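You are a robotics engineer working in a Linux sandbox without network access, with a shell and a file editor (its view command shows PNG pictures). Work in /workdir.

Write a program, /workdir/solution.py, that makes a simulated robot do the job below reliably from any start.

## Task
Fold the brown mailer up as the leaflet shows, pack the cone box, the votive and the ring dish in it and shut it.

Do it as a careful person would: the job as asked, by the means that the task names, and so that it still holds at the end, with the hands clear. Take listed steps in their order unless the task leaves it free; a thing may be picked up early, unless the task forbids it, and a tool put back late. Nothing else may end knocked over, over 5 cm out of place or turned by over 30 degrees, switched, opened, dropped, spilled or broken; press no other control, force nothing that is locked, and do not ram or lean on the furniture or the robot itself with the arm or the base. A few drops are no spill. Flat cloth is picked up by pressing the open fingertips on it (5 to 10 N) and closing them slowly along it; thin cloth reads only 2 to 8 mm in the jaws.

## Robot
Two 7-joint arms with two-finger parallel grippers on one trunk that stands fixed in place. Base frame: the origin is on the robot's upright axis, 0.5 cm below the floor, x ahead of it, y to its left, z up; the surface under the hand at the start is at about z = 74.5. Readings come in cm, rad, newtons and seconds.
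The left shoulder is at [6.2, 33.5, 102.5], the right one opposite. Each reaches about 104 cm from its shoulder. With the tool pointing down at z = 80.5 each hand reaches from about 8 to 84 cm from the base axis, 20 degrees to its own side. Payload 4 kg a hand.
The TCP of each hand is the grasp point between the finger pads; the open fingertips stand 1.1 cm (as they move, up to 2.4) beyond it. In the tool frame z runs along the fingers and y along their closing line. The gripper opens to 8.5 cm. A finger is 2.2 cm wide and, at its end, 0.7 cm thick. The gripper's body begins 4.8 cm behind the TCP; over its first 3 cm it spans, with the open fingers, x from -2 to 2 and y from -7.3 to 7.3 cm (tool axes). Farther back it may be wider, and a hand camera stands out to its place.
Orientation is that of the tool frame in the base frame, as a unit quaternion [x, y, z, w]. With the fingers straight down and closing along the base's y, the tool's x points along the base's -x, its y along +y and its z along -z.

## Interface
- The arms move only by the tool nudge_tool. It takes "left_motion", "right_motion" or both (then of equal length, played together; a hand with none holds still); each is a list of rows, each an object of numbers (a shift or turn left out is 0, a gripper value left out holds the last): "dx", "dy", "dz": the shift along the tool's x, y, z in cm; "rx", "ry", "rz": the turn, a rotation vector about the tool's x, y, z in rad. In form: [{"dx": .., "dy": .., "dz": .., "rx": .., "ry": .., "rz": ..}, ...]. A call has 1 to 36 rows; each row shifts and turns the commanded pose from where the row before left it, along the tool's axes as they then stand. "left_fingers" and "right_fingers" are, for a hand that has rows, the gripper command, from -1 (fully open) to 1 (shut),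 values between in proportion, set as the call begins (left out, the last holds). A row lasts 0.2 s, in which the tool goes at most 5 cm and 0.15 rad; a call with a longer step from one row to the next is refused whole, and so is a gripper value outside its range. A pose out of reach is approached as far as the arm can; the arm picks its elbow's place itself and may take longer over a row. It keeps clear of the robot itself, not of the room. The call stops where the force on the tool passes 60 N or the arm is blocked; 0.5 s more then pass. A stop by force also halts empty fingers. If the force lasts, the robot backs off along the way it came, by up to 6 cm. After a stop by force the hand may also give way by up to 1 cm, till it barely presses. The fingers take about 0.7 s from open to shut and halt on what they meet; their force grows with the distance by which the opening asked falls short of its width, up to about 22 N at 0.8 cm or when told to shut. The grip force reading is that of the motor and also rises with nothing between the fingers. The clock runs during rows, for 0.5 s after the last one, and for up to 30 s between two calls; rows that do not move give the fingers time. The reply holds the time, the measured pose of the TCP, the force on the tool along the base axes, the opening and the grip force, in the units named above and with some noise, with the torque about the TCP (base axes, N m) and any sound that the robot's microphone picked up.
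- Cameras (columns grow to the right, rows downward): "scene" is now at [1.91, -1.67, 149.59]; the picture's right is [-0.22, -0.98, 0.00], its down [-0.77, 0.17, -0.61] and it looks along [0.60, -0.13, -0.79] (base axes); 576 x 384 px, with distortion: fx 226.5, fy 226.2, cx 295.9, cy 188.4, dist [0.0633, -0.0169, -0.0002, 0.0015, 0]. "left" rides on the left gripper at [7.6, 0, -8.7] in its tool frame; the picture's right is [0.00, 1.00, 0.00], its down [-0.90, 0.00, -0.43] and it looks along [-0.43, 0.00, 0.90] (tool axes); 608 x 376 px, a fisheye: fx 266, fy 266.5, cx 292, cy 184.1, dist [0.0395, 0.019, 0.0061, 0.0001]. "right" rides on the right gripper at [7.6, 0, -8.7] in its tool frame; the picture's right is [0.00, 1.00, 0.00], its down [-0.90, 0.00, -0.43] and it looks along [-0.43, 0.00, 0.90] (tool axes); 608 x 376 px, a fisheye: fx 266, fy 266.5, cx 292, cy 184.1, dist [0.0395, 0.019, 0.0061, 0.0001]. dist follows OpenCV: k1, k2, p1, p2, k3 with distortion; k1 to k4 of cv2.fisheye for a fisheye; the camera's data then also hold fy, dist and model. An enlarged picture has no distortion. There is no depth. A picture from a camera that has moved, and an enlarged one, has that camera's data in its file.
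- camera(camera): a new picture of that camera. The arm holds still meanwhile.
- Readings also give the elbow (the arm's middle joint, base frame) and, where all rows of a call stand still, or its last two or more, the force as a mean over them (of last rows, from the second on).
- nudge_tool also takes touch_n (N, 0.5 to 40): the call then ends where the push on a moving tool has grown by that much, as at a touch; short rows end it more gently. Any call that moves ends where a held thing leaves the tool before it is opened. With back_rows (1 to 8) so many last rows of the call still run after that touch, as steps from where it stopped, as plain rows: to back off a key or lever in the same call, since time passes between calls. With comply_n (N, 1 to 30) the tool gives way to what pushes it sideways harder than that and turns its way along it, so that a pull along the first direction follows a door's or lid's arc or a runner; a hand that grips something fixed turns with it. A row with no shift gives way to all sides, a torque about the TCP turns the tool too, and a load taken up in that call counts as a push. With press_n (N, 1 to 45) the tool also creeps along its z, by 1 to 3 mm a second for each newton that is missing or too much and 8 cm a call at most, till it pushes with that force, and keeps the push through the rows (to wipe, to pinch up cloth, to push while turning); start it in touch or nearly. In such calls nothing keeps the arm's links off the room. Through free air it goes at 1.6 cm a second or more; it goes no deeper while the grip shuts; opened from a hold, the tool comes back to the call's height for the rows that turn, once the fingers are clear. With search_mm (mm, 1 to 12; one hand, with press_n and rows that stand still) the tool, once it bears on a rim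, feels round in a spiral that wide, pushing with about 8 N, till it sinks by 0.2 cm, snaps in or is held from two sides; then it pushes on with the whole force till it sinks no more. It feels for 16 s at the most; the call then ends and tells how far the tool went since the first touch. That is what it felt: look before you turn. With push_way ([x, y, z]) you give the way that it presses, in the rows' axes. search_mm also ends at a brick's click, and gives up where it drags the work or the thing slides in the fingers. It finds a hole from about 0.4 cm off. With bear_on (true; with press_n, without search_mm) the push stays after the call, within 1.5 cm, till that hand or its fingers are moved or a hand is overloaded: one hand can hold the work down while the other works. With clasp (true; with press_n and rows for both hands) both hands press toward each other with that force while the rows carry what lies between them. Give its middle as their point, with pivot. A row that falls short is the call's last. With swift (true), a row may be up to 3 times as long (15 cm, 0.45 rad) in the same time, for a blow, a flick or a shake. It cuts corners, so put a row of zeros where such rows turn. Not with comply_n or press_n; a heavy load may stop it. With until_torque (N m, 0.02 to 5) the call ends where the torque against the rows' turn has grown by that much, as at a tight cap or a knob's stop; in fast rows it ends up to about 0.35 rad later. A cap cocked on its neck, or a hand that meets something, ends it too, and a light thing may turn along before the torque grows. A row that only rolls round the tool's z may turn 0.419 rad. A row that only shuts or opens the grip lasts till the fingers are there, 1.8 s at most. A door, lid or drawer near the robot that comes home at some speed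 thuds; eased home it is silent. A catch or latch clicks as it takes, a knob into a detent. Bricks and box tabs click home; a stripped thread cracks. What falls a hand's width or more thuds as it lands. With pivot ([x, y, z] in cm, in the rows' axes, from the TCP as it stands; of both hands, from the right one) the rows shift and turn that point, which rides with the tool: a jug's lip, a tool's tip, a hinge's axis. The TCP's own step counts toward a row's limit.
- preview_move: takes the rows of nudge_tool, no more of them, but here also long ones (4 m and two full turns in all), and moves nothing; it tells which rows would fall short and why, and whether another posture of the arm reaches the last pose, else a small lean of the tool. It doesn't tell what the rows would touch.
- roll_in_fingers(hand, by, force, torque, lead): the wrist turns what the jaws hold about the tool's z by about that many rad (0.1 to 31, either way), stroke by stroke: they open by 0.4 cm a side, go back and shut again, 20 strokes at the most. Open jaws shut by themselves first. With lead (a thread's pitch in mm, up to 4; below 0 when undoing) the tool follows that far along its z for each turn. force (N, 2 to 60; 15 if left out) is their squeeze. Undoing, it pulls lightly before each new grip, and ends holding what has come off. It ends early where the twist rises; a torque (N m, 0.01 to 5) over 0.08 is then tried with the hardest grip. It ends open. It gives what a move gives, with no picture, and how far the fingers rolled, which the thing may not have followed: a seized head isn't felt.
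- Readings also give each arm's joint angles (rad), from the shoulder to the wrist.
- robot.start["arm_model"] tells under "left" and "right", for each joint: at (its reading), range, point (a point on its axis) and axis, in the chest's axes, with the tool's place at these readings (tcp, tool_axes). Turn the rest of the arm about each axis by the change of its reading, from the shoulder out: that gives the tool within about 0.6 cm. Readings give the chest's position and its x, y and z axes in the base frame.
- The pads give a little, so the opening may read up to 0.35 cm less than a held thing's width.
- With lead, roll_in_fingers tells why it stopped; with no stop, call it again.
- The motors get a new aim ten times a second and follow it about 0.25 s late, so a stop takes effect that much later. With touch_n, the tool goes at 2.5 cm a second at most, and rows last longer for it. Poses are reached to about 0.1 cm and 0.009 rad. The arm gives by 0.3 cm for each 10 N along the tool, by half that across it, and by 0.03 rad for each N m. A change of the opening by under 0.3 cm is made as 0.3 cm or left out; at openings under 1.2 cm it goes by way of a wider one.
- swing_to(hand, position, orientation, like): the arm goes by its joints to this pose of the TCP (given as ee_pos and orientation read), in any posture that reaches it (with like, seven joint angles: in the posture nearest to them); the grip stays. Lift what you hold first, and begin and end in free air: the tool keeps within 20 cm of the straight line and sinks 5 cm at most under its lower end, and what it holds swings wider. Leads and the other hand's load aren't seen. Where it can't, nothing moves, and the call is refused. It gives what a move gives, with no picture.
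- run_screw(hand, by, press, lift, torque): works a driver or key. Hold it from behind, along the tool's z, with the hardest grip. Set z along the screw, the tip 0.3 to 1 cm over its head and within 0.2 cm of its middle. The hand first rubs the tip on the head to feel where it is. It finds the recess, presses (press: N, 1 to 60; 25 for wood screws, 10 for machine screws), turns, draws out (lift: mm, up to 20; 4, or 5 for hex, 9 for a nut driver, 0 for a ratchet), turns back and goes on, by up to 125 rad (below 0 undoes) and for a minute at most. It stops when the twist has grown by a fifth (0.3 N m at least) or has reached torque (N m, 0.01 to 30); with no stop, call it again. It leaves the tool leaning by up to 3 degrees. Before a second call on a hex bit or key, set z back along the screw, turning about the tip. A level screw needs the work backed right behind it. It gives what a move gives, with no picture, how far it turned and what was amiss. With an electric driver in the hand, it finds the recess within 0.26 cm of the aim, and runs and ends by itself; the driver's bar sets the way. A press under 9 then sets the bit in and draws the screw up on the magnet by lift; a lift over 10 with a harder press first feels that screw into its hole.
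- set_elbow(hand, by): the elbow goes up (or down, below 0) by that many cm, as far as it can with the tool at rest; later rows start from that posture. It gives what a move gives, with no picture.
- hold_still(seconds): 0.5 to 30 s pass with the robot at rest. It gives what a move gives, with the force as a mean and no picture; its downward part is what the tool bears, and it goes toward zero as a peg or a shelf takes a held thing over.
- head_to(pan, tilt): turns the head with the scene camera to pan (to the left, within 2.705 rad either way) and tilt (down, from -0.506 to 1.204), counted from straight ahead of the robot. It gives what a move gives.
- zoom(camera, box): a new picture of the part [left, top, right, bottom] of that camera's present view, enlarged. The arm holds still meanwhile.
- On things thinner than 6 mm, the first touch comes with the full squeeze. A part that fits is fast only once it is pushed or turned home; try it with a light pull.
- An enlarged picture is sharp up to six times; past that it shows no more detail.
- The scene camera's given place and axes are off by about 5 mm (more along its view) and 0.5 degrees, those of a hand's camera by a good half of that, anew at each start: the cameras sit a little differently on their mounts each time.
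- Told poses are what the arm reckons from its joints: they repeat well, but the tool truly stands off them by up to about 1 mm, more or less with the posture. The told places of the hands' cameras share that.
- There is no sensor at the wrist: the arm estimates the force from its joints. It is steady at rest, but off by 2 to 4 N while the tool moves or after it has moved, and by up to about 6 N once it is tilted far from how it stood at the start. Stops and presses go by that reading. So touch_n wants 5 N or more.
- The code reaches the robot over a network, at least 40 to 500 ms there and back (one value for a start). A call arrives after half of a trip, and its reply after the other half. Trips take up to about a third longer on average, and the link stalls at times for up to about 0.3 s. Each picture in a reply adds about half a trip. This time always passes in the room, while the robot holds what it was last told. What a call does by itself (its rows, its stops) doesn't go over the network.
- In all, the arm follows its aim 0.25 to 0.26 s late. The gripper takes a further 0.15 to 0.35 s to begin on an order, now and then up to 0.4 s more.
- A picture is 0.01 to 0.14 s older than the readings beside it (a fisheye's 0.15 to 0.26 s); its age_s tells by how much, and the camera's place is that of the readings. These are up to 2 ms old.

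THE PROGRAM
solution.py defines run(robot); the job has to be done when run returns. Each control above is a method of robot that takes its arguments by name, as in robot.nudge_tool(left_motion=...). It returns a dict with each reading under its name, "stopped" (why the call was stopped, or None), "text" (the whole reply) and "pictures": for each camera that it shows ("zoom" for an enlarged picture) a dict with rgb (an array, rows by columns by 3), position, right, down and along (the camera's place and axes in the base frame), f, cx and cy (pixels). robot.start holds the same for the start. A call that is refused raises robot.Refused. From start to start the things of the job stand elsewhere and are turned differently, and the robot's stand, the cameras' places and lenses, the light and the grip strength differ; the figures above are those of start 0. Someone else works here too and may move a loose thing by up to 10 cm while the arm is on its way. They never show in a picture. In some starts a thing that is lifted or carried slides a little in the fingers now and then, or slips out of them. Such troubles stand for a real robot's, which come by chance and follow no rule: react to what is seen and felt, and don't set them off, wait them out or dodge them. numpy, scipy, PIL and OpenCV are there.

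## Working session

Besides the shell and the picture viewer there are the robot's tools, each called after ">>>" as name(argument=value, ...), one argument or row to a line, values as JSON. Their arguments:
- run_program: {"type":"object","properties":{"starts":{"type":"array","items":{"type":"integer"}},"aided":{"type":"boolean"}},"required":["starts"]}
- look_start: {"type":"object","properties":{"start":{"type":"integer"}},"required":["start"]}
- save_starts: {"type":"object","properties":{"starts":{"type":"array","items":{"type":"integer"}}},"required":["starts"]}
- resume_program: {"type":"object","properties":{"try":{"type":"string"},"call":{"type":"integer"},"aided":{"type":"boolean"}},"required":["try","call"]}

Start 0 reads:
time_s: 0.0
left_ee_pos: [45.4, 7.15, 104.73]
left_orientation: [0.0, 1.0, 0.0, 0.0]
left_contact_force: [0.0, 0.0, 0.0]
left_torque: [0.0, 0.0, 0.0]
left_gripper_width: 8.53
left_grasp_force: 0.1
left_joint angles: [0.351, 0.422, -0.356, 1.347, 0.145, 1.398, 2.44]
left_elbow: [22.19, 27.69, 141.01]
right_ee_pos: [46.33, -41.38, 107.69]
right_orientation: [0.001, 1.0, 0.0, -0.001]
right_contact_force: [0.0, 0.0, 0.0]
right_torque: [0.0, 0.0, 0.0]
right_gripper_width: 8.53
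right_grasp_force: 0.0
right_joint angles: [0.639, 0.419, 1.274, 1.503, -0.398, 1.517, -2.51]
right_elbow: [20.81, -23.29, 140.7]
chest position: [0.01, -0.0, 102.47]
chest axes: [[1.0, -0.0001, 0.0], [0.0001, 1.0, 0.0], [0.0, 0.0, 1.0]]
head pan, tilt: [-0.22, 0.915]
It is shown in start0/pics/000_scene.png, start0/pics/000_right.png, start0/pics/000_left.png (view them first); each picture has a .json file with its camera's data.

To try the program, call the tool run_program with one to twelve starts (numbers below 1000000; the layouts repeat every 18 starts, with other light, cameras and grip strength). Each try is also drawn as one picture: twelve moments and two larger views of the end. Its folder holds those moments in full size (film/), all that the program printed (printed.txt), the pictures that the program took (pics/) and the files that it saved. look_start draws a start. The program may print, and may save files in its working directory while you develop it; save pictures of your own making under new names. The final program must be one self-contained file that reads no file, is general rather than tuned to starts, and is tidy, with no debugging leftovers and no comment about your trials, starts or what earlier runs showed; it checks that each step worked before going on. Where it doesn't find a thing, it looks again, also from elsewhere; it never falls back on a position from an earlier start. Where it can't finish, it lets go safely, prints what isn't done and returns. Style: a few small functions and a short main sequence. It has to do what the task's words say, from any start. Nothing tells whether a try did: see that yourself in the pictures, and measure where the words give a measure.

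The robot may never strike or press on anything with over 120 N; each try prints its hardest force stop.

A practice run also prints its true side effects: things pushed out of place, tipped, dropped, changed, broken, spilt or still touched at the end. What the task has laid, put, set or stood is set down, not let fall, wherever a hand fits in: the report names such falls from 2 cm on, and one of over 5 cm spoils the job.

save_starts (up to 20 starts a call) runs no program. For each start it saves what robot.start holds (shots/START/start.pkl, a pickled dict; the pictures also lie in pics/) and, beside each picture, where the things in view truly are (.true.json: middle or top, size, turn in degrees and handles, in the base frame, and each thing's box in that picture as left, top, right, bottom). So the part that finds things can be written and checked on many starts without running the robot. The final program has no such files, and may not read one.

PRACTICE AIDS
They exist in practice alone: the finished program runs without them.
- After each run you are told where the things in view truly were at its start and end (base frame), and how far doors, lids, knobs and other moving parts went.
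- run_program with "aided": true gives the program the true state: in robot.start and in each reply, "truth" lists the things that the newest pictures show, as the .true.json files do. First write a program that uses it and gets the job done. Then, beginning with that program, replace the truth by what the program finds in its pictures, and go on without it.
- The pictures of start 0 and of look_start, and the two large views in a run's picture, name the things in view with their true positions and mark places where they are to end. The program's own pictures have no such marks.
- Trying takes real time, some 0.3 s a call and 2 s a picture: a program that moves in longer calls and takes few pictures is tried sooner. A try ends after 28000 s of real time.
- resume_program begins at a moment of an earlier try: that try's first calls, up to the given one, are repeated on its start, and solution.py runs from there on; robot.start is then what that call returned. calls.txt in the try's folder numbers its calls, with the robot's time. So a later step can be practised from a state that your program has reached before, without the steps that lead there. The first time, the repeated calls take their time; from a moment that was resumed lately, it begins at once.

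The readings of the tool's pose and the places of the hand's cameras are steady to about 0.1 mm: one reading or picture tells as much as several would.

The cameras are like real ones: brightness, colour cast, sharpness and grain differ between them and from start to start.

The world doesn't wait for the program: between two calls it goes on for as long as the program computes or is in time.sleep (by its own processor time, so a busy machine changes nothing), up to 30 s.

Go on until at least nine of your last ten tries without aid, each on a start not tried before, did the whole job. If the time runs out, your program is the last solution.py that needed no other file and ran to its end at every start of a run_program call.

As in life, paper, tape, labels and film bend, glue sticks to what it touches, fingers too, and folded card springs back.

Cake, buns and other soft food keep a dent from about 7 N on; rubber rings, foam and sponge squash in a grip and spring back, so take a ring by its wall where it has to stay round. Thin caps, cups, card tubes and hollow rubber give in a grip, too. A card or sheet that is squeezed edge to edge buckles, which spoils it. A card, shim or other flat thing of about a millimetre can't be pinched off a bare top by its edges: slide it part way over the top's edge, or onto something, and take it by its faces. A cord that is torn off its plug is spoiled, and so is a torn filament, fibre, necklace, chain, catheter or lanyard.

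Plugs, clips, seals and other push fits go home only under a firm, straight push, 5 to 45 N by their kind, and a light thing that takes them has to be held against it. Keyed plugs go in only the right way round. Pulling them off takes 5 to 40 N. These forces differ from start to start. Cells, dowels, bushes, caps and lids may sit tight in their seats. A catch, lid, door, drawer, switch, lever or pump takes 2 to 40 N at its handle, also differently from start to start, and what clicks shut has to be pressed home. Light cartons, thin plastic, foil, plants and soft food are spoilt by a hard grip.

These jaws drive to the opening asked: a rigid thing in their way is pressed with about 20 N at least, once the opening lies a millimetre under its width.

```bash
cd /workdir && ls -laR . | head -50 && cat start0/pics/*.json
```

```text
.:
total 16
drwxr-xr-x  4 agent agent 4096 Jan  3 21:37 .
drwxr-xr-x 22 root  root  4096 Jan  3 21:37 ..
drwxr-xr-x  2 agent agent 4096 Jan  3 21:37 pics
drwxr-xr-x  3 agent agent 4096 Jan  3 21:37 start0

./pics:
total 8
drwxr-xr-x 2 agent agent 4096 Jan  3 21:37 .
drwxr-xr-x 4 agent agent 4096 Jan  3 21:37 ..

./start0:
total 12
drwxr-xr-x 3 agent agent 4096 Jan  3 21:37 .
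drwxr-xr-x 4 agent agent 4096 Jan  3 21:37 ..
drwxr-xr-x 2 agent agent 4096 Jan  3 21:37 pics

./start0/pics:
total 972
drwxr-xr-x 2 agent agent   4096 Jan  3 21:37 .
drwxr-xr-x 3 agent agent   4096 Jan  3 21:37 ..
-rw-r--r-- 1 agent agent    265 Jan  1  1970 000_left.json
-rw-r--r-- 1 agent agent 382040 Jan  1  1970 000_left.png
-rw-r--r-- 1 agent agent    268 Jan  1  1970 000_right.json
-rw-r--r-- 1 agent agent 276830 Jan  1  1970 000_right.png
-rw-r--r-- 1 agent agent    272 Jan  1  1970 000_scene.json
-rw-r--r-- 1 agent agent 308030 Jan  1  1970 000_scene.png
{"position": [37.63, 7.3, 113.26], "right": [0.001, 1.0, -0.0018], "down": [0.9022, -0.0001, 0.4312], "along": [0.4313, -0.002, -0.9022], "f": 266.0, "cx": 292.0, "cy": 184.1, "fy": 266.5, "dist": [0.0395, 0.019, 0.0061, 0.0001], "model": "fisheye", "age_s": 0.186}{"position": [38.67, -41.39, 116.41], "right": [0.0017, 1.0, -0.0017], "down": [0.9033, -0.0009, 0.429], "along": [0.429, -0.0022, -0.9033], "f": 266.0, "cx": 292.0, "cy": 184.1, "fy": 266.5, "dist": [0.0395, 0.019, 0.0061, 0.0001], "model": "fisheye", "age_s": 0.207}{"position": [1.91, -1.67, 149.59], "right": [-0.218, -0.976, 0.0], "down": [-0.7733, 0.1727, -0.6101], "along": [0.5955, -0.133, -0.7923], "f": 226.5, "cx": 295.9, "cy": 188.4, "fy": 226.2, "dist": [0.0633, -0.0169, -0.0002, 0.0015, 0], "model": "radial", "age_s": 0.111}
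```

View /workdir/start0/pics/000_scene.png

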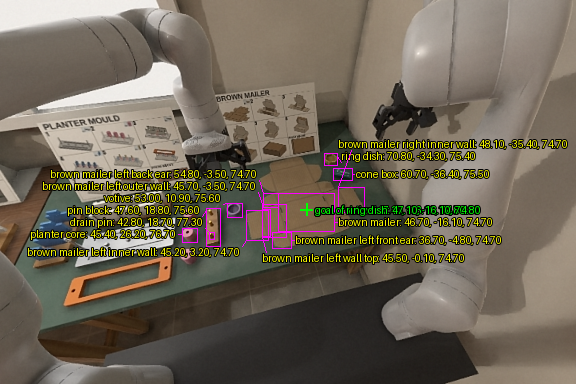

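View /workdir/start0/pics/000_right.png

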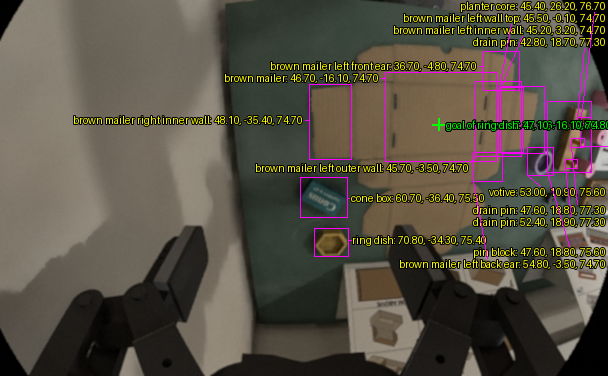

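View /workdir/start0/pics/000_left.png

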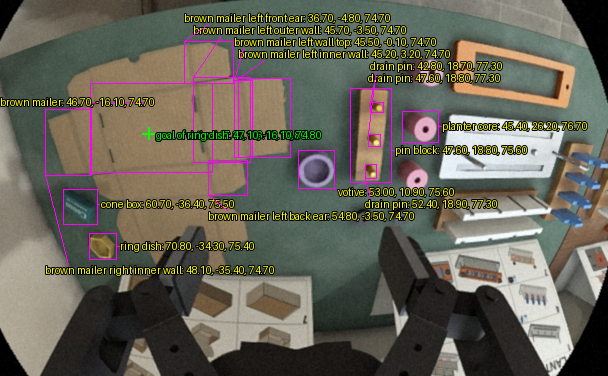

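>>> save_starts(
  starts=[0,1,2,3,4,5,6,7,8,9,10,11,12,13,14,15,16,17],
)

```text
shots/0: start.pkl, pics/000_scene.true.json, pics/000_right.true.json, pics/000_left.true.json
shots/1: start.pkl, pics/000_scene.true.json, pics/000_right.true.json, pics/000_left.true.json
shots/2: start.pkl, pics/000_scene.true.json, pics/000_right.true.json, pics/000_left.true.json
shots/3: start.pkl, pics/000_scene.true.json, pics/000_right.true.json, pics/000_left.true.json
shots/4: start.pkl, pics/000_scene.true.json, pics/000_right.true.json, pics/000_left.true.json
shots/5: start.pkl, pics/000_scene.true.json, pics/000_right.true.json, pics/000_left.true.json
shots/6: start.pkl, pics/000_scene.true.json, pics/000_right.true.json, pics/000_left.true.json
shots/7: start.pkl, pics/000_scene.true.json, pics/000_right.true.json, pics/000_left.true.json
shots/8: start.pkl, pics/000_scene.true.json, pics/000_right.true.json, pics/000_left.true.json
shots/9: start.pkl, pics/000_scene.true.json, pics/000_right.true.json, pics/000_left.true.json
shots/10: start.pkl, pics/000_scene.true.json, pics/000_right.true.json, pics/000_left.true.json
shots/11: start.pkl, pics/000_scene.true.json, pics/000_right.true.json, pics/000_left.true.json
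shots/12: start.pkl, pics/000_scene.true.json, pics/000_right.true.json, pics/000_left.true.json
shots/13: start.pkl, pics/000_scene.true.json, pics/000_right.true.json, pics/000_left.true.json
shots/14: start.pkl, pics/000_scene.true.json, pics/000_right.true.json, pics/000_left.true.json
shots/15: start.pkl, pics/000_scene.true.json, pics/000_right.true.json, pics/000_left.true.json
shots/16: start.pkl, pics/000_scene.true.json, pics/000_right.true.json, pics/000_left.true.json
shots/17: start.pkl, pics/000_scene.true.json, pics/000_right.true.json, pics/000_left.true.json
```

```bash
cd /workdir && ls -R shots | head -30; ls pics | head; nproc; free -g; python3 -c "import cv2, scipy, numpy; print(cv2.__version__, scipy.__version__, numpy.__version__)"; python3 --version; pip list 2>/dev/null
```

```text
shots:
0
1
10
11
12
13
14
15
16
17
2
3
4
5
6
7
8
9

shots/0:
pics
start.pkl

shots/0/pics:
000_left.json
000_left.png
000_left.true.json
000_right.json
000_right.png
2
               total        used        free      shared  buff/cache   available
Mem:               3           0           3           0           0           3
Swap:              0           0           0
4.12.0 1.16.1 2.3.5
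Python 3.13.15
```

```bash
cd /workdir && for c in scene right left; do echo == $c; cat shots/0/pics/000_$c.true.json; echo; done; python3 -c "
import pickle
d=pickle.load(open('shots/0/start.pkl','rb'))
for k,v in d.items():
    if k!='pictures': print(k,':',v)
print({k:list(v.keys()) for k,v in d['pictures'].items()})
"
```

```text
== scene
{"time_s": 0.0, "things": [{"name": "brown mailer", "centre": [46.7, -16.1, 74.7], "size": [19.1, 12.3, 0.3], "yaw": -86.0, "tilt": 0, "foot_top_z": [74.5, 74.8], "box": [278, 193, 334, 231]}, {"name": "cone box", "centre": [60.7, -36.4, 75.5], "size": [7.0, 4.0, 2.0], "yaw": -120.0, "tilt": 0, "foot_top_z": [74.5, 76.5], "box": [333, 168, 352, 180]}, {"name": "brown mailer inside", "top": [47.1, -16.1, 74.8], "size": [14.7, 9.6], "yaw": -86.0}, {"name": "votive", "centre": [53.0, 10.9, 75.6], "size": [5.4, 5.4, 2.2], "yaw": -176.0, "tilt": 0, "foot_top_z": [74.5, 76.7], "box": [227, 203, 242, 217]}, {"name": "ring dish", "centre": [70.8, -34.3, 75.4], "size": [6.2, 5.4, 1.8], "yaw": 152.0, "tilt": 0, "foot_top_z": [74.5, 76.3], "box": [324, 153, 337, 165]}, {"name": "drain pin", "centre": [47.6, 18.8, 77.3], "size": [1.0, 1.0, 4.0], "yaw": -89.0, "tilt": 0, "foot_top_z": [75.3, 79.3]}, {"name": "drain pin", "centre": [42.8, 18.7, 77.3], "size": [1.0, 1.0, 4.0], "yaw": -89.0, "tilt": 0, "foot_top_z": [75.3, 79.3], "box": [209, 232, 214, 239]}, {"name": "brown mailer left inner wall", "centre": [45.2, 3.2, 74.7], "handles": [[45.0, 5.4, 74.7]], "moves": "turns", "axis": [1.0, 0.08, 0.0], "pivot": [45.4, 0.2, 74.7], "now": 0.0, "shut_open": [90.0, 0.0], "box": [246, 210, 268, 240]}, {"name": "drain pin", "centre": [52.4, 18.9, 77.3], "size": [1.0, 1.0, 4.0], "yaw": -89.0, "tilt": 0, "foot_top_z": [75.3, 79.3]}, {"name": "brown mailer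 left wall top", "centre": [45.5, -0.1, 74.7], "moves": "turns", "axis": [1.0, 0.08, 0.0], "pivot": [45.5, -0.5, 74.7], "now": 0.0, "shut_open": [90.0, 0.0], "box": [262, 209, 270, 236]}, {"name": "pin block", "centre": [47.6, 18.8, 75.6], "size": [4.0, 14.0, 2.2], "yaw": -89.0, "tilt": 0, "foot_top_z": [74.5, 76.7], "box": [206, 208, 220, 246]}, {"name": "brown mailer left outer wall", "centre": [45.7, -3.5, 74.7], "moves": "turns", "axis": [1.0, 0.08, 0.0], "pivot": [45.9, -6.6, 74.7], "now": 0.0, "shut_open": [90.0, 0.0], "box": [262, 204, 286, 237]}, {"name": "brown mailer left back ear", "centre": [54.8, -3.5, 74.7], "handles": [[54.2, -1.3, 74.7]], "moves": "turns", "axis": [1.0, 0.08, 0.0], "pivot": [55.2, -6.2, 74.7], "now": 0.0, "shut_open": [90.0, 0.0], "box": [263, 193, 278, 207]}, {"name": "brown mailer left front ear", "centre": [36.7, -4.8, 74.7], "handles": [[36.9, -2.6, 74.7]], "moves": "turns", "axis": [1.0, 0.08, 0.0], "pivot": [36.7, -7.6, 74.7], "now": -0.0, "shut_open": [90.0, 0.0], "box": [272, 232, 291, 248]}, {"name": "brown mailer right inner wall", "centre": [48.1, -35.4, 74.7], "handles": [[48.3, -37.6, 74.7]], "moves": "turns", "axis": [-1.0, -0.08, 0.0], "pivot": [47.9, -32.4, 74.7], "now": 0.0, "shut_open": [90.0, 0.0], "box": [338, 187, 364, 212]}, {"name": "planter core", "centre": [45.4, 26.2, 76.7], "size": [3.6, 3.6, 4.4], "yaw": 91.0, "tilt": 0, "foot_top_z": [74.5, 78.9], "box": [182, 228, 197, 242]}]}
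== right
{"time_s": 0.0, "things": [{"name": "brown mailer", "centre": [46.7, -16.1, 74.7], "size": [19.1, 12.3, 0.3], "yaw": -86.0, "tilt": 0, "foot_top_z": [74.5, 74.8], "box": [385, 72, 496, 161]}, {"name": "cone box", "centre": [60.7, -36.4, 75.5], "size": [7.0, 4.0, 2.0], "yaw": -120.0, "tilt": 0, "foot_top_z": [74.5, 76.5], "box": [300, 177, 347, 217]}, {"name": "brown mailer inside", "top": [47.1, -16.1, 74.8], "size": [14.7, 9.6], "yaw": -86.0}, {"name": "votive", "centre": [53.0, 10.9, 75.6], "size": [5.4, 5.4, 2.2], "yaw": -176.0, "tilt": 0, "foot_top_z": [74.5, 76.7], "box": [527, 147, 553, 175]}, {"name": "ring dish", "centre": [70.8, -34.3, 75.4], "size": [6.2, 5.4, 1.8], "yaw": 152.0, "tilt": 0, "foot_top_z": [74.5, 76.3], "box": [314, 228, 348, 256]}, {"name": "drain pin", "centre": [47.6, 18.8, 77.3], "size": [1.0, 1.0, 4.0], "yaw": -89.0, "tilt": 0, "foot_top_z": [75.3, 79.3], "box": [571, 138, 584, 147]}, {"name": "drain pin", "centre": [42.8, 18.7, 77.3], "size": [1.0, 1.0, 4.0], "yaw": -89.0, "tilt": 0, "foot_top_z": [75.3, 79.3], "box": [577, 117, 591, 125]}, {"name": "brown mailer left inner wall", "centre": [45.2, 3.2, 74.7], "handles": [[45.0, 5.4, 74.7]], "moves": "turns", "axis": [1.0, 0.08, 0.0], "pivot": [45.4, 0.2, 74.7], "now": 0.0, "shut_open": [90.0, 0.0], "box": [501, 86, 544, 153]}, {"name": "drain pin", "centre": [52.4, 18.9, 77.3], "size": [1.0, 1.0, 4.0], "yaw": -89.0, "tilt": 0, "foot_top_z": [75.3, 79.3], "box": [565, 159, 577, 168]}, {"name": "brown mailer left wall top", "centre": [45.5, -0.1, 74.7], "moves": "turns", "axis": [1.0, 0.08, 0.0], "pivot": [45.5, -0.5, 74.7], "now": 0.0, "shut_open": [90.0, 0.0], "box": [499, 87, 523, 152]}, {"name": "pin block", "centre": [47.6, 18.8, 75.6], "size": [4.0, 14.0, 2.2], "yaw": -89.0, "tilt":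 0, "foot_top_z": [74.5, 76.7], "box": [547, 101, 591, 172]}, {"name": "brown mailer left outer wall", "centre": [45.7, -3.5, 74.7], "moves": "turns", "axis": [1.0, 0.08, 0.0], "pivot": [45.9, -6.6, 74.7], "now": 0.0, "shut_open": [90.0, 0.0], "box": [475, 81, 521, 156]}, {"name": "brown mailer left back ear", "centre": [54.8, -3.5, 74.7], "handles": [[54.2, -1.3, 74.7]], "moves": "turns", "axis": [1.0, 0.08, 0.0], "pivot": [55.2, -6.2, 74.7], "now": 0.0, "shut_open": [90.0, 0.0], "box": [473, 152, 502, 181]}, {"name": "brown mailer left front ear", "centre": [36.7, -4.8, 74.7], "handles": [[36.9, -2.6, 74.7]], "moves": "turns", "axis": [1.0, 0.08, 0.0], "pivot": [36.7, -7.6, 74.7], "now": -0.0, "shut_open": [90.0, 0.0], "box": [483, 51, 519, 90]}, {"name": "brown mailer right inner wall", "centre": [48.1, -35.4, 74.7], "handles": [[48.3, -37.6, 74.7]], "moves": "turns", "axis": [-1.0, -0.08, 0.0], "pivot": [47.9, -32.4, 74.7], "now": 0.0, "shut_open": [90.0, 0.0], "box": [309, 84, 351, 159]}, {"name": "planter core", "centre": [45.4, 26.2, 76.7], "size": [3.6, 3.6, 4.4], "yaw": 91.0, "tilt": 0, "foot_top_z": [74.5, 78.9], "box": [580, 123, 608, 146]}]}
== left
{"time_s": 0.0, "things": [{"name": "brown mailer", "centre": [46.7, -16.1, 74.7], "size": [19.1, 12.3, 0.3], "yaw": -86.0, "tilt": 0, "foot_top_z": [74.5, 74.8], "box": [90, 83, 212, 172]}, {"name": "cone box", "centre": [60.7, -36.4, 75.5], "size": [7.0, 4.0, 2.0], "yaw": -120.0, "tilt": 0, "foot_top_z": [74.5, 76.5], "box": [63, 189, 97, 224]}, {"name": "brown mailer inside", "top": [47.1, -16.1, 74.8], "size": [14.7, 9.6], "yaw": -86.0}, {"name": "votive", "centre": [53.0, 10.9, 75.6], "size": [5.4, 5.4, 2.2], "yaw": -176.0, "tilt": 0, "foot_top_z": [74.5, 76.7], "box": [298, 150, 334, 188]}, {"name": "ring dish",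 "centre": [70.8, -34.3, 75.4], "size": [6.2, 5.4, 1.8], "yaw": 152.0, "tilt": 0, "foot_top_z": [74.5, 76.3], "box": [89, 233, 116, 259]}, {"name": "drain pin", "centre": [47.6, 18.8, 77.3], "size": [1.0, 1.0, 4.0], "yaw": -89.0, "tilt": 0, "foot_top_z": [75.3, 79.3], "box": [368, 134, 380, 146]}, {"name": "drain pin", "centre": [42.8, 18.7, 77.3], "size": [1.0, 1.0, 4.0], "yaw": -89.0, "tilt": 0, "foot_top_z": [75.3, 79.3], "box": [370, 102, 383, 112]}, {"name": "brown mailer left inner wall", "centre": [45.2, 3.2, 74.7], "handles": [[45.0, 5.4, 74.7]], "moves": "turns", "axis": [1.0, 0.08, 0.0], "pivot": [45.4, 0.2, 74.7], "now": 0.0, "shut_open": [90.0, 0.0], "box": [238, 78, 290, 157]}, {"name": "drain pin", "centre": [52.4, 18.9, 77.3], "size": [1.0, 1.0, 4.0], "yaw": -89.0, "tilt": 0, "foot_top_z": [75.3, 79.3], "box": [365, 164, 376, 178]}, {"name": "brown mailer left wall top", "centre": [45.5, -0.1, 74.7], "moves": "turns", "axis": [1.0, 0.08, 0.0], "pivot": [45.5, -0.5, 74.7], "now": 0.0, "shut_open": [90.0, 0.0], "box": [234, 80, 252, 157]}, {"name": "pin block", "centre": [47.6, 18.8, 75.6], "size": [4.0, 14.0, 2.2], "yaw": -89.0, "tilt": 0, "foot_top_z": [74.5, 76.7], "box": [350, 88, 391, 182]}, {"name": "brown mailer left outer wall", "centre": [45.7, -3.5, 74.7], "moves": "turns", "axis": [1.0, 0.08, 0.0], "pivot": [45.9, -6.6, 74.7], "now": 0.0, "shut_open": [90.0, 0.0], "box": [193, 77, 250, 162]}, {"name": "brown mailer left back ear", "centre": [54.8, -3.5, 74.7], "handles": [[54.2, -1.3, 74.7]], "moves": "turns", "axis": [1.0, 0.08, 0.0], "pivot": [55.2, -6.2, 74.7], "now": 0.0, "shut_open": [90.0, 0.0], "box": [208, 160, 247, 195]}, {"name": "brown mailer left front ear", "centre": [36.7, -4.8, 74.7], "handles": [[36.9, -2.6, 74.7]], "moves": "turns",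 "axis": [1.0, 0.08, 0.0], "pivot": [36.7, -7.6, 74.7], "now": -0.0, "shut_open": [90.0, 0.0], "box": [184, 41, 233, 83]}, {"name": "brown mailer right inner wall", "centre": [48.1, -35.4, 74.7], "handles": [[48.3, -37.6, 74.7]], "moves": "turns", "axis": [-1.0, -0.08, 0.0], "pivot": [47.9, -32.4, 74.7], "now": 0.0, "shut_open": [90.0, 0.0], "box": [45, 109, 91, 175]}, {"name": "planter core", "centre": [45.4, 26.2, 76.7], "size": [3.6, 3.6, 4.4], "yaw": 91.0, "tilt": 0, "foot_top_z": [74.5, 78.9], "box": [402, 111, 438, 142]}]}
stopped : None
text : time_s: 0.0
left_ee_pos: [45.4, 7.15, 104.73]
left_orientation: [0.0, 1.0, 0.0, 0.0]
left_contact_force: [0.0, 0.0, 0.0]
left_torque: [0.0, 0.0, 0.0]
left_gripper_width: 8.53
left_grasp_force: 0.1
left_joint angles: [0.351, 0.422, -0.356, 1.347, 0.145, 1.398, 2.44]
left_elbow: [22.19, 27.69, 141.01]
right_ee_pos: [46.33, -41.38, 107.69]
right_orientation: [0.001, 1.0, 0.0, -0.001]
right_contact_force: [0.0, 0.0, 0.0]
right_torque: [0.0, 0.0, 0.0]
right_gripper_width: 8.53
right_grasp_force: 0.0
right_joint angles: [0.639, 0.419, 1.274, 1.503, -0.398, 1.517, -2.51]
right_elbow: [20.81, -23.29, 140.7]
chest position: [0.01, -0.0, 102.47]
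chest axes: [[1.0, -0.0001, 0.0], [0.0001, 1.0, 0.0], [0.0, 0.0, 1.0]]
head pan, tilt: [-0.22, 0.915]
time_s : 0.0
left_ee_pos : [45.4, 7.15, 104.73]
left_orientation : [0.0, 1.0, 0.0, 0.0]
left_contact_force : [0.0, 0.0, 0.0]
left_torque : [0.0, 0.0, 0.0]
left_gripper_width : 8.53
left_grasp_force : 0.1
left_joint angles : [0.351, 0.422, -0.356, 1.347, 0.145, 1.398, 2.44]
left_elbow : [22.19, 27.69, 141.01]
right_ee_pos : [46.33, -41.38, 107.69]
right_orientation : [0.001, 1.0, 0.0, -0.001]
right_contact_force : [0.0, 0.0, 0.0]
right_torque : [0.0, 0.0, 0.0]
right_gripper_width : 8.53
right_grasp_force : 0.0
right_joint angles : [0.639, 0.419, 1.274, 1.503, -0.398, 1.517, -2.51]
right_elbow : [20.81, -23.29, 140.7]
chest position : [0.01, -0.0, 102.47]
chest axes : [[1.0, -0.0001, 0.0], [0.0001, 1.0, 0.0], [0.0, 0.0, 1.0]]
head pan, tilt : [-0.22, 0.915]
arm_model : {'left': {'at': [0.35064, 0.42167, -0.35605, 1.3467, 0.14504, 1.39871, 2.43945], 'range': [[-3.05433, 3.05433], [-2.19911, 2.19911], [-3.05433, 3.05433], [0.03491, 2.53073], [-3.05433, 3.05433], [-2.04204, 2.04204], [-3.05433, 3.05433]], 'point': [[6.0, 33.0, -12.84], [6.18, 33.5, 0.0], [14.49, 31.15, 19.2], [22.18, 27.7, 38.48], [37.45, 13.93, 35.0], [45.41, 7.17, 33.19], [45.39, 7.15, 16.44]], 'axis': [[0.0, 0.0, -1.0], [0.3435, 0.9391, 0.0], [0.3844, -0.1406, 0.9124], [0.6207, 0.771, -0.1427], [0.7517, -0.6369, -0.1712], [0.6464, 0.763, -0.0003], [-0.0003, -0.0002, -1.0]], 'slides': [False, False, False, False, False, False, False], 'tcp': [45.39, 7.15, 2.24], 'tool_axes': [[-1.0, 0.0007, 0.0003], [0.0007, 1.0, -0.0002], [-0.0003, -0.0002, -1.0]]}, 'right': {'at': [0.63862, 0.41801, 1.27444, 1.50325, -0.39811, 1.51599, -2.50961], 'range': [[-3.05433, 3.05433], [-2.19911, 2.19911], [-3.05433, 3.05433], [0.03491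, 2.53073], [-3.05433, 3.05433], [-2.04204, 2.04204], [-3.05433, 3.05433]], 'point': [[6.0, -33.0, -12.84], [6.32, -33.43, 0.0], [13.56, -28.85, 19.23], [20.75, -23.28, 38.2], [37.86, -35.12, 36.77], [46.39, -41.37, 36.17], [46.37, -41.35, 19.43]], 'axis': [[0.0, 0.0, 1.0], [-0.5961, 0.8029, 0.0], [-0.326, -0.242, -0.9139], [0.5277, 0.7555, -0.3883], [-0.8046, 0.5911, 0.0567], [0.592, 0.8059, -0.0013], [0.0023, 0.0, 1.0]], 'slides': [False, False, False, False, False, False, False], 'tcp': [46.33, -41.35, 5.22], 'tool_axes': [[-1.0, 0.0016, 0.0023], [0.0016, 1.0, 0.0], [-0.0023, 0.0, -1.0]]}}
{'scene': ['position', 'right', 'down', 'along', 'f', 'cx', 'cy', 'fy', 'dist', 'model', 'age_s', 'rgb'], 'right': ['position', 'right', 'down', 'along', 'f', 'cx', 'cy', 'fy', 'dist', 'model', 'age_s', 'rgb'], 'left': ['position', 'right', 'down', 'along', 'f', 'cx', 'cy', 'fy', 'dist', 'model', 'age_s', 'rgb']}
```

```bash
cd /workdir && mkdir -p tmp && python3 -c "
from PIL import Image
for name,rng in (('a',range(0,9)),('b',range(9,18))):
    W=Image.new('RGB',(576*3,384*3))
    for k,i in enumerate(rng):
        W.paste(Image.open(f'shots/{i}/pics/000_scene.png'),(576*(k%3),384*(k//3)))
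    W.save(f'tmp/scenes_{name}.png')
"
```

```text
(no output)
```

View /workdir/tmp/scenes_a.png

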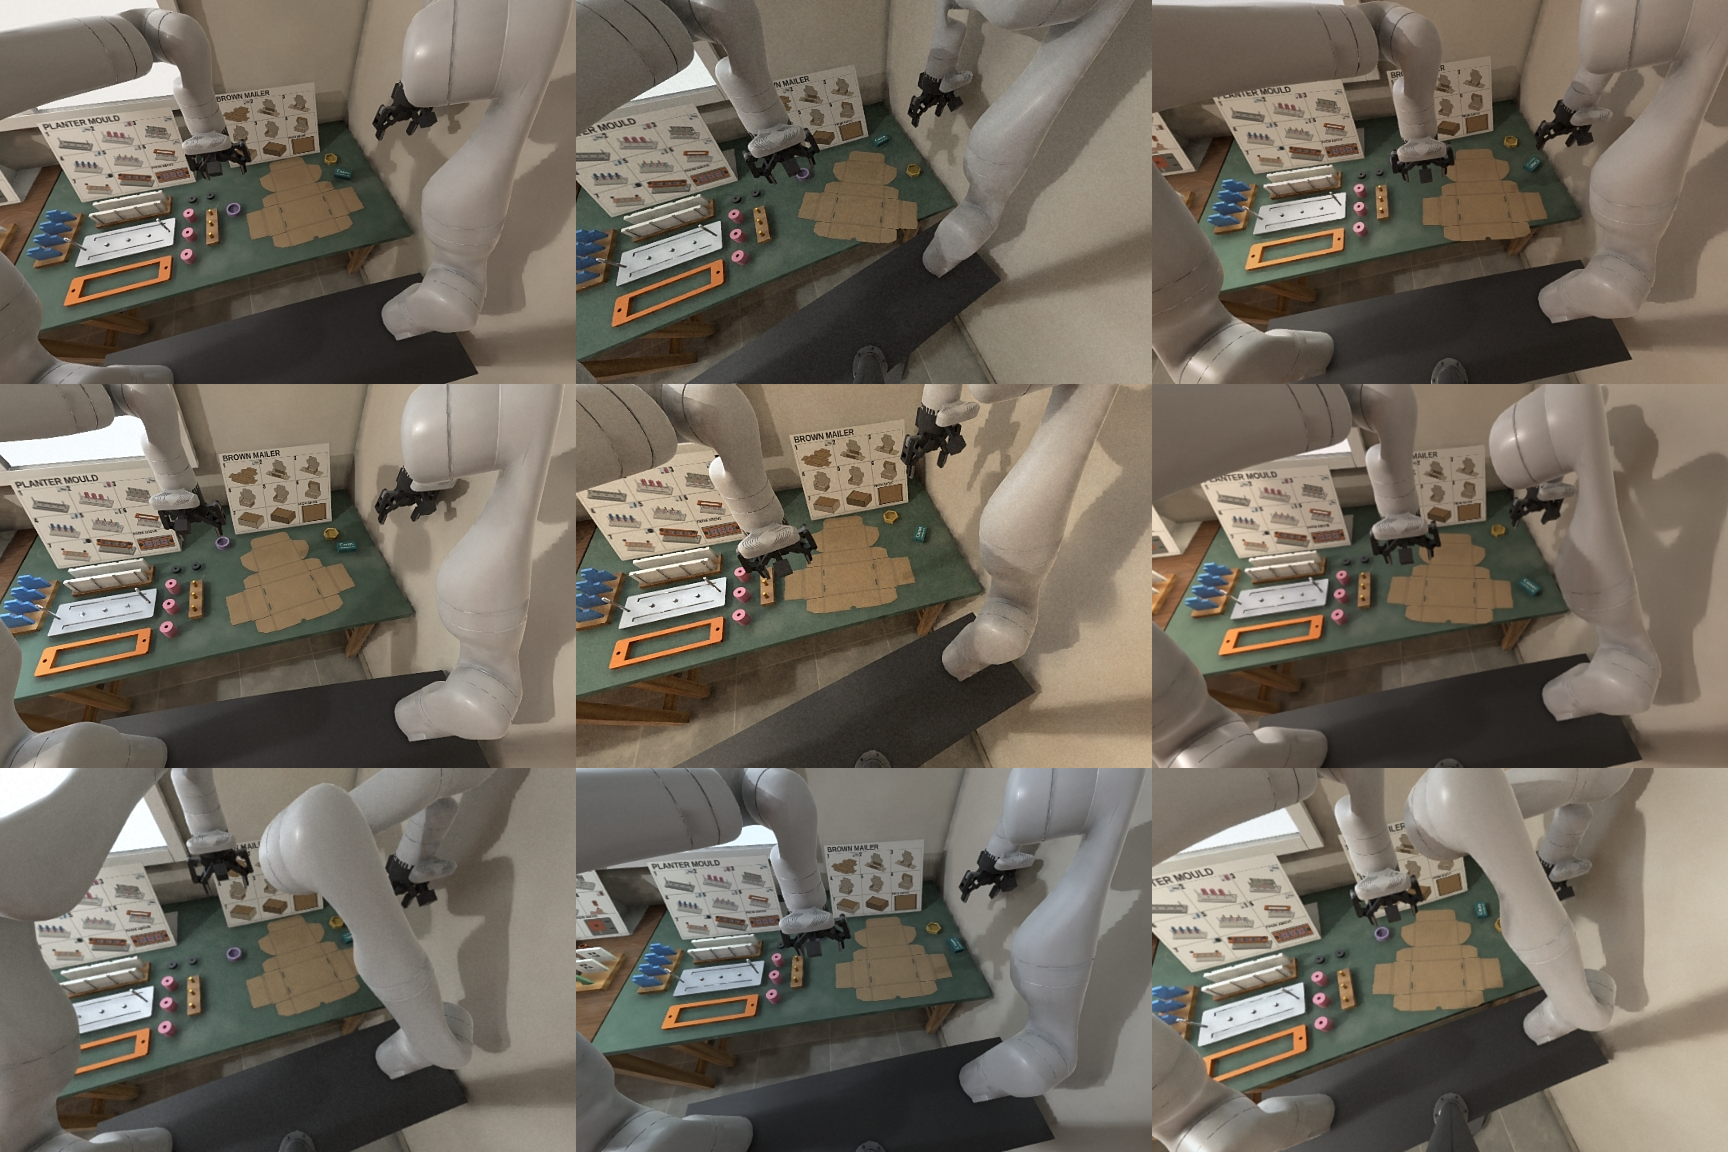

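View /workdir/tmp/scenes_b.png

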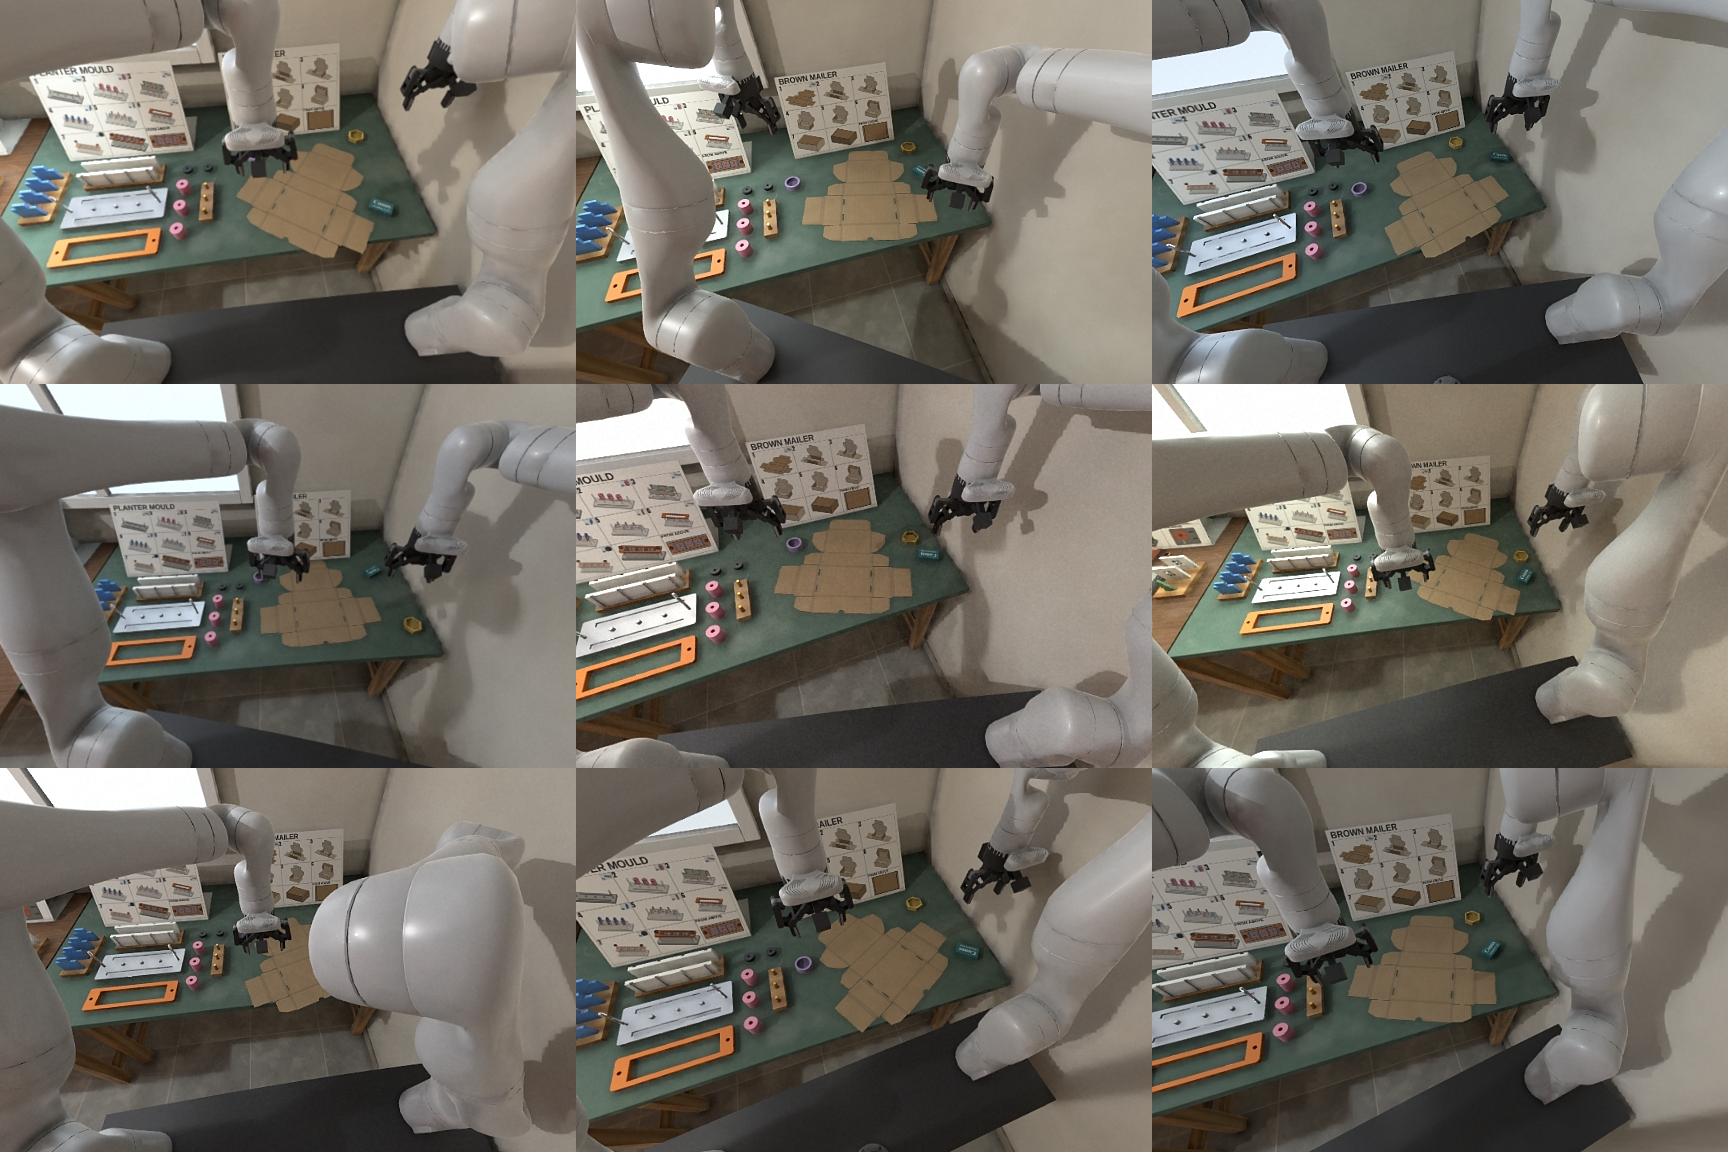

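```bash
cd /workdir && python3 -c "
import json,pickle
names=set()
for i in range(18):
    T={}
    for c in ('scene','left','right'):
        for t in json.load(open(f'shots/{i}/pics/000_{c}.true.json'))['things']:
            T[t['name']]=t; names.add(t['name'])
    d=pickle.load(open(f'shots/{i}/start.pkl','rb'))
    s=f'{i:2d} '
    for n in ('brown mailer','cone box','votive','ring dish','pin block'):
        if n in T: s+=f\"{n[:4]} {T[n]['centre']} {T[n]['yaw']:.0f} | \"
        else: s+=n[:4]+' -- | '
    print(s, T.get('brown mailer',{}).get('size'), T.get('cone box',{}).get('size'),T.get('votive',{}).get('size'),T.get('ring dish',{}).get('size'))
    print('     ',d['left_ee_pos'],d['right_ee_pos'],d['head pan, tilt'])
print(names)
"
cat > solution.py <<'E'
import numpy as np, json
def run(robot):
    print(json.dumps(robot.start.get('truth')))
    r=robot.zoom(camera='scene', box=[205,30,345,135])
    r=robot.zoom(camera='scene', box=[210,48,280,92])
    r=robot.zoom(camera='scene', box=[265,42,335,88])
    r=robot.zoom(camera='scene', box=[215,80,285,130])
    r=robot.zoom(camera='scene', box=[268,76,338,128])
    r=robot.zoom(camera='scene', box=[200,125,360,240])
    print(json.dumps(r.get('truth')))
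    print(r['text'])
E
```

```text
 0 brow [46.7, -16.1, 74.7] -86 | cone [60.7, -36.4, 75.5] -120 | voti [53.0, 10.9, 75.6] -176 | ring [70.8, -34.3, 75.4] 152 | pin  [47.6, 18.8, 75.6] -89 |  [19.1, 12.3, 0.3] [7.0, 4.0, 2.0] [5.4, 5.4, 2.2] [6.2, 5.4, 1.8]
      [45.4, 7.15, 104.73] [46.33, -41.38, 107.69] [-0.22, 0.915]
 1 brow [36.2, -20.2, 73.7] -128 | cone [62.1, -47.1, 74.6] -87 | voti [62.3, -8.5, 74.7] -137 | ring [40.0, -49.4, 74.5] 12 | pin  -- |  [19.1, 12.3, 0.3] [7.0, 4.0, 2.0] [5.4, 5.4, 2.2] [6.2, 5.4, 1.8]
      [37.29, -4.78, 107.71] [39.49, -48.65, 102.76] [-0.55, 1.004]
 2 brow [39.8, -21.0, 73.4] -97 | cone [55.8, -46.1, 74.3] 127 | voti [68.1, 9.2, 74.4] 174 | ring [70.2, -41.7, 74.2] -87 | pin  -- |  [19.1, 12.3, 0.3] [7.0, 4.0, 2.0] [5.4, 5.4, 2.2] [6.2, 5.4, 1.8]
      [37.6, -1.48, 101.69] [45.27, -41.7, 97.25] [-0.178, 0.991]
 3 brow [47.5, -6.5, 75.1] -77 | cone [65.1, -30.7, 75.9] -91 | voti [73.3, 18.2, 76.0] 12 | ring [73.1, -26.3, 75.8] 15 | pin  [48.3, 25.8, 76.0] -85 |  [19.1, 12.3, 0.3] [7.0, 4.0, 2.0] [5.4, 5.4, 2.2] [6.2, 5.4, 1.8]
      [51.65, 16.85, 102.33] [50.6, -37.05, 102.45] [-0.129, 0.934]
 4 brow [45.5, -16.1, 74.0] -107 | cone [51.3, -48.5, 74.9] -43 | voti [70.4, -2.8, 75.0] -164 | ring [64.6, -42.7, 74.8] 109 | pin  [54.0, 10.3, 75.0] -101 |  [19.1, 12.3, 0.3] [7.0, 4.0, 2.0] [5.4, 5.4, 2.2] [6.2, 5.4, 1.8]
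      [37.63, -0.03, 102.33] [47.38, -41.36, 108.05] [-0.447, 0.998]
 5 brow [45.1, -9.6, 73.7] -103 | cone [41.7, -38.2, 74.5] -147 | voti [73.7, 4.0, 74.6] 145 | ring [71.6, -35.8, 74.4] 98 | pin  -- |  [19.1, 12.3, 0.3] [7.0, 4.0, 2.0] [5.4, 5.4, 2.2] [6.2, 5.4, 1.8]
      [37.64, 1.6, 105.36] [51.55, -35.74, 97.41] [-0.18, 0.949]
 6 brow [39.6, -19.4, 74.7] -88 | cone [50.7, -41.0, 75.5] 99 | voti [56.5, 5.1, 75.6] 164 | ring [59.7, -38.9, 75.4] 136 | pin  -- |  [19.1, 12.3, 0.3] [7.0, 4.0, 2.0] [5.4, 5.4, 2.2] [6.2, 5.4, 1.8]
      [54.33, -0.23, 107.94] [37.17, -39.67, 104.43] [-0.321, 0.983]
 7 brow [47.3, -18.9, 74.0] -95 | cone [54.2, -47.5, 74.8] 7 | voti [71.0, 9.0, 74.9] -123 | ring [65.0, -42.0, 74.7] -172 | pin  -- |  [19.1, 12.3, 0.3] [7.0, 4.0, 2.0] [5.4, 5.4, 2.2] [6.2, 5.4, 1.8]
      [37.46, 3.68, 105.76] [52.03, -45.79, 102.0] [-0.188, 0.935]
 8 brow [33.3, -9.2, 73.2] -106 | cone [54.7, -34.8, 74.0] -14 | voti [56.6, 5.5, 74.1] -136 | ring [45.1, -40.0, 73.9] -51 | pin  -- |  [19.1, 12.3, 0.3] [7.0, 4.0, 2.0] [5.4, 5.4, 2.2] [6.2, 5.4, 1.8]
      [37.58, -1.22, 104.8] [36.27, -40.44, 97.09] [-0.342, 1.065]
 9 brow [43.4, -7.1, 74.6] -122 | cone [41.3, -32.3, 75.5] -119 | voti [67.3, 8.1, 75.6] -25 | ring [73.6, -31.7, 75.4] -14 | pin  -- |  [19.1, 12.3, 0.3] [7.0, 4.0, 2.0] [5.4, 5.4, 2.2] [6.2, 5.4, 1.8]
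      [37.53, 2.98, 104.73] [50.74, -36.93, 108.02] [-0.108, 0.977]
10 brow [55.3, 20.2, 73.5] -71 | cone [76.7, 5.9, 74.3] 61 | voti [57.6, 50.2, 74.4] -74 | ring [89.3, 14.1, 74.2] 92 | pin  [41.7, 49.9, 74.4] -58 |  [19.1, 12.3, 0.3] [7.0, 4.0, 2.0] [5.4, 5.4, 2.2] [6.2, 5.4, 1.8]
      [51.54, 50.23, 103.99] [45.89, -3.12, 98.22] [0.298, 0.866]
11 brow [43.4, -7.4, 74.7] -67 | cone [65.3, -31.1, 75.6] -107 | voti [56.4, 24.3, 75.7] 99 | ring [76.2, -14.6, 75.5] 99 | pin  [45.2, 30.4, 75.7] -77 |  [19.1, 12.3, 0.3] [7.0, 4.0, 2.0] [5.4, 5.4, 2.2] [6.2, 5.4, 1.8]
      [43.24, 15.64, 105.09] [48.65, -24.26, 106.4] [-0.136, 0.963]
12 brow [56.0, 1.7, 73.2] -73 | cone [81.6, -19.0, 74.0] 134 | voti [70.2, 28.9, 74.1] 32 | ring [56.6, -31.7, 73.9] -4 | pin  -- |  [19.1, 12.3, 0.3] [7.0, 4.0, 2.0] [5.4, 5.4, 2.2] [6.2, 5.4, 1.8]
      [44.22, 12.67, 105.15] [50.32, -20.32, 104.51] [0.171, 0.803]
13 brow [55.6, 1.9, 73.7] -97 | cone [63.1, -28.3, 74.5] 76 | voti [72.9, 19.2, 74.6] 92 | ring [72.1, -23.5, 74.4] 87 | pin  [51.0, 33.6, 74.6] -76 |  [19.1, 12.3, 0.3] [7.0, 4.0, 2.0] [5.4, 5.4, 2.2] [6.2, 5.4, 1.8]
      [50.51, 20.08, 103.23] [47.37, -26.62, 102.96] [-0.098, 0.932]
14 brow [51.0, -18.6, 74.3] -125 | cone [48.5, -44.4, 75.2] -47 | voti [74.3, -0.1, 75.3] 149 | ring [58.8, -47.3, 75.1] 133 | pin  -- |  [19.1, 12.3, 0.3] [7.0, 4.0, 2.0] [5.4, 5.4, 2.2] [6.2, 5.4, 1.8]
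      [37.64, 0.93, 101.9] [45.83, -42.75, 102.49] [-0.232, 0.916]
15 brow [51.7, -11.8, 74.2] -74 | cone [54.5, -42.1, 75.1] 21 | voti [72.7, 12.3, 75.2] 80 | ring [71.7, -36.3, 75.0] -153 | pin  -- |  [19.1, 12.3, 0.3] [7.0, 4.0, 2.0] [5.4, 5.4, 2.2] [6.2, 5.4, 1.8]
      [45.96, 1.6, 98.05] [33.14, -31.96, 98.3] [-0.141, 0.916]
16 brow [38.3, -24.8, 73.9] -62 | cone [35.9, -49.8, 74.8] 48 | voti [50.6, 2.6, 74.9] 135 | ring [62.2, -43.0, 74.7] 171 | pin  -- |  [19.1, 12.3, 0.3] [7.0, 4.0, 2.0] [5.4, 5.4, 2.2] [6.2, 5.4, 1.8]
      [37.38, -4.65, 106.84] [39.36, -48.83, 97.97] [-0.365, 0.995]
17 brow [44.2, -16.2, 74.9] -119 | cone [46.7, -41.9, 75.8] -60 | voti [71.4, 4.6, 75.9] 170 | ring [62.5, -43.3, 75.7] 153 | pin  -- |  [19.1, 12.3, 0.3] [7.0, 4.0, 2.0] [5.4, 5.4, 2.2] [6.2, 5.4, 1.8]
      [37.65, 1.69, 103.34] [46.63, -41.89, 102.24] [-0.436, 0.932]
{'brown mailer lid', 'votive', 'brown mailer right back ear', 'brown mailer right wall top', 'brown mailer left front ear', 'pin block', 'planter core', 'drain pin', 'brown mailer inside', 'brown mailer tuck flap', 'thumb nut', 'cone box', 'brown mailer left inner wall', 'brown mailer left wall top', 'brown mailer right inner wall', 'brown mailer back wall', 'brown mailer', 'brown mailer left outer wall', 'brown mailer front wall', 'brown mailer right lid wing', 'brown mailer right outer wall', 'brown mailer left back ear', 'brown mailer left lid wing', 'ring dish', 'brown mailer right front ear'}
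```

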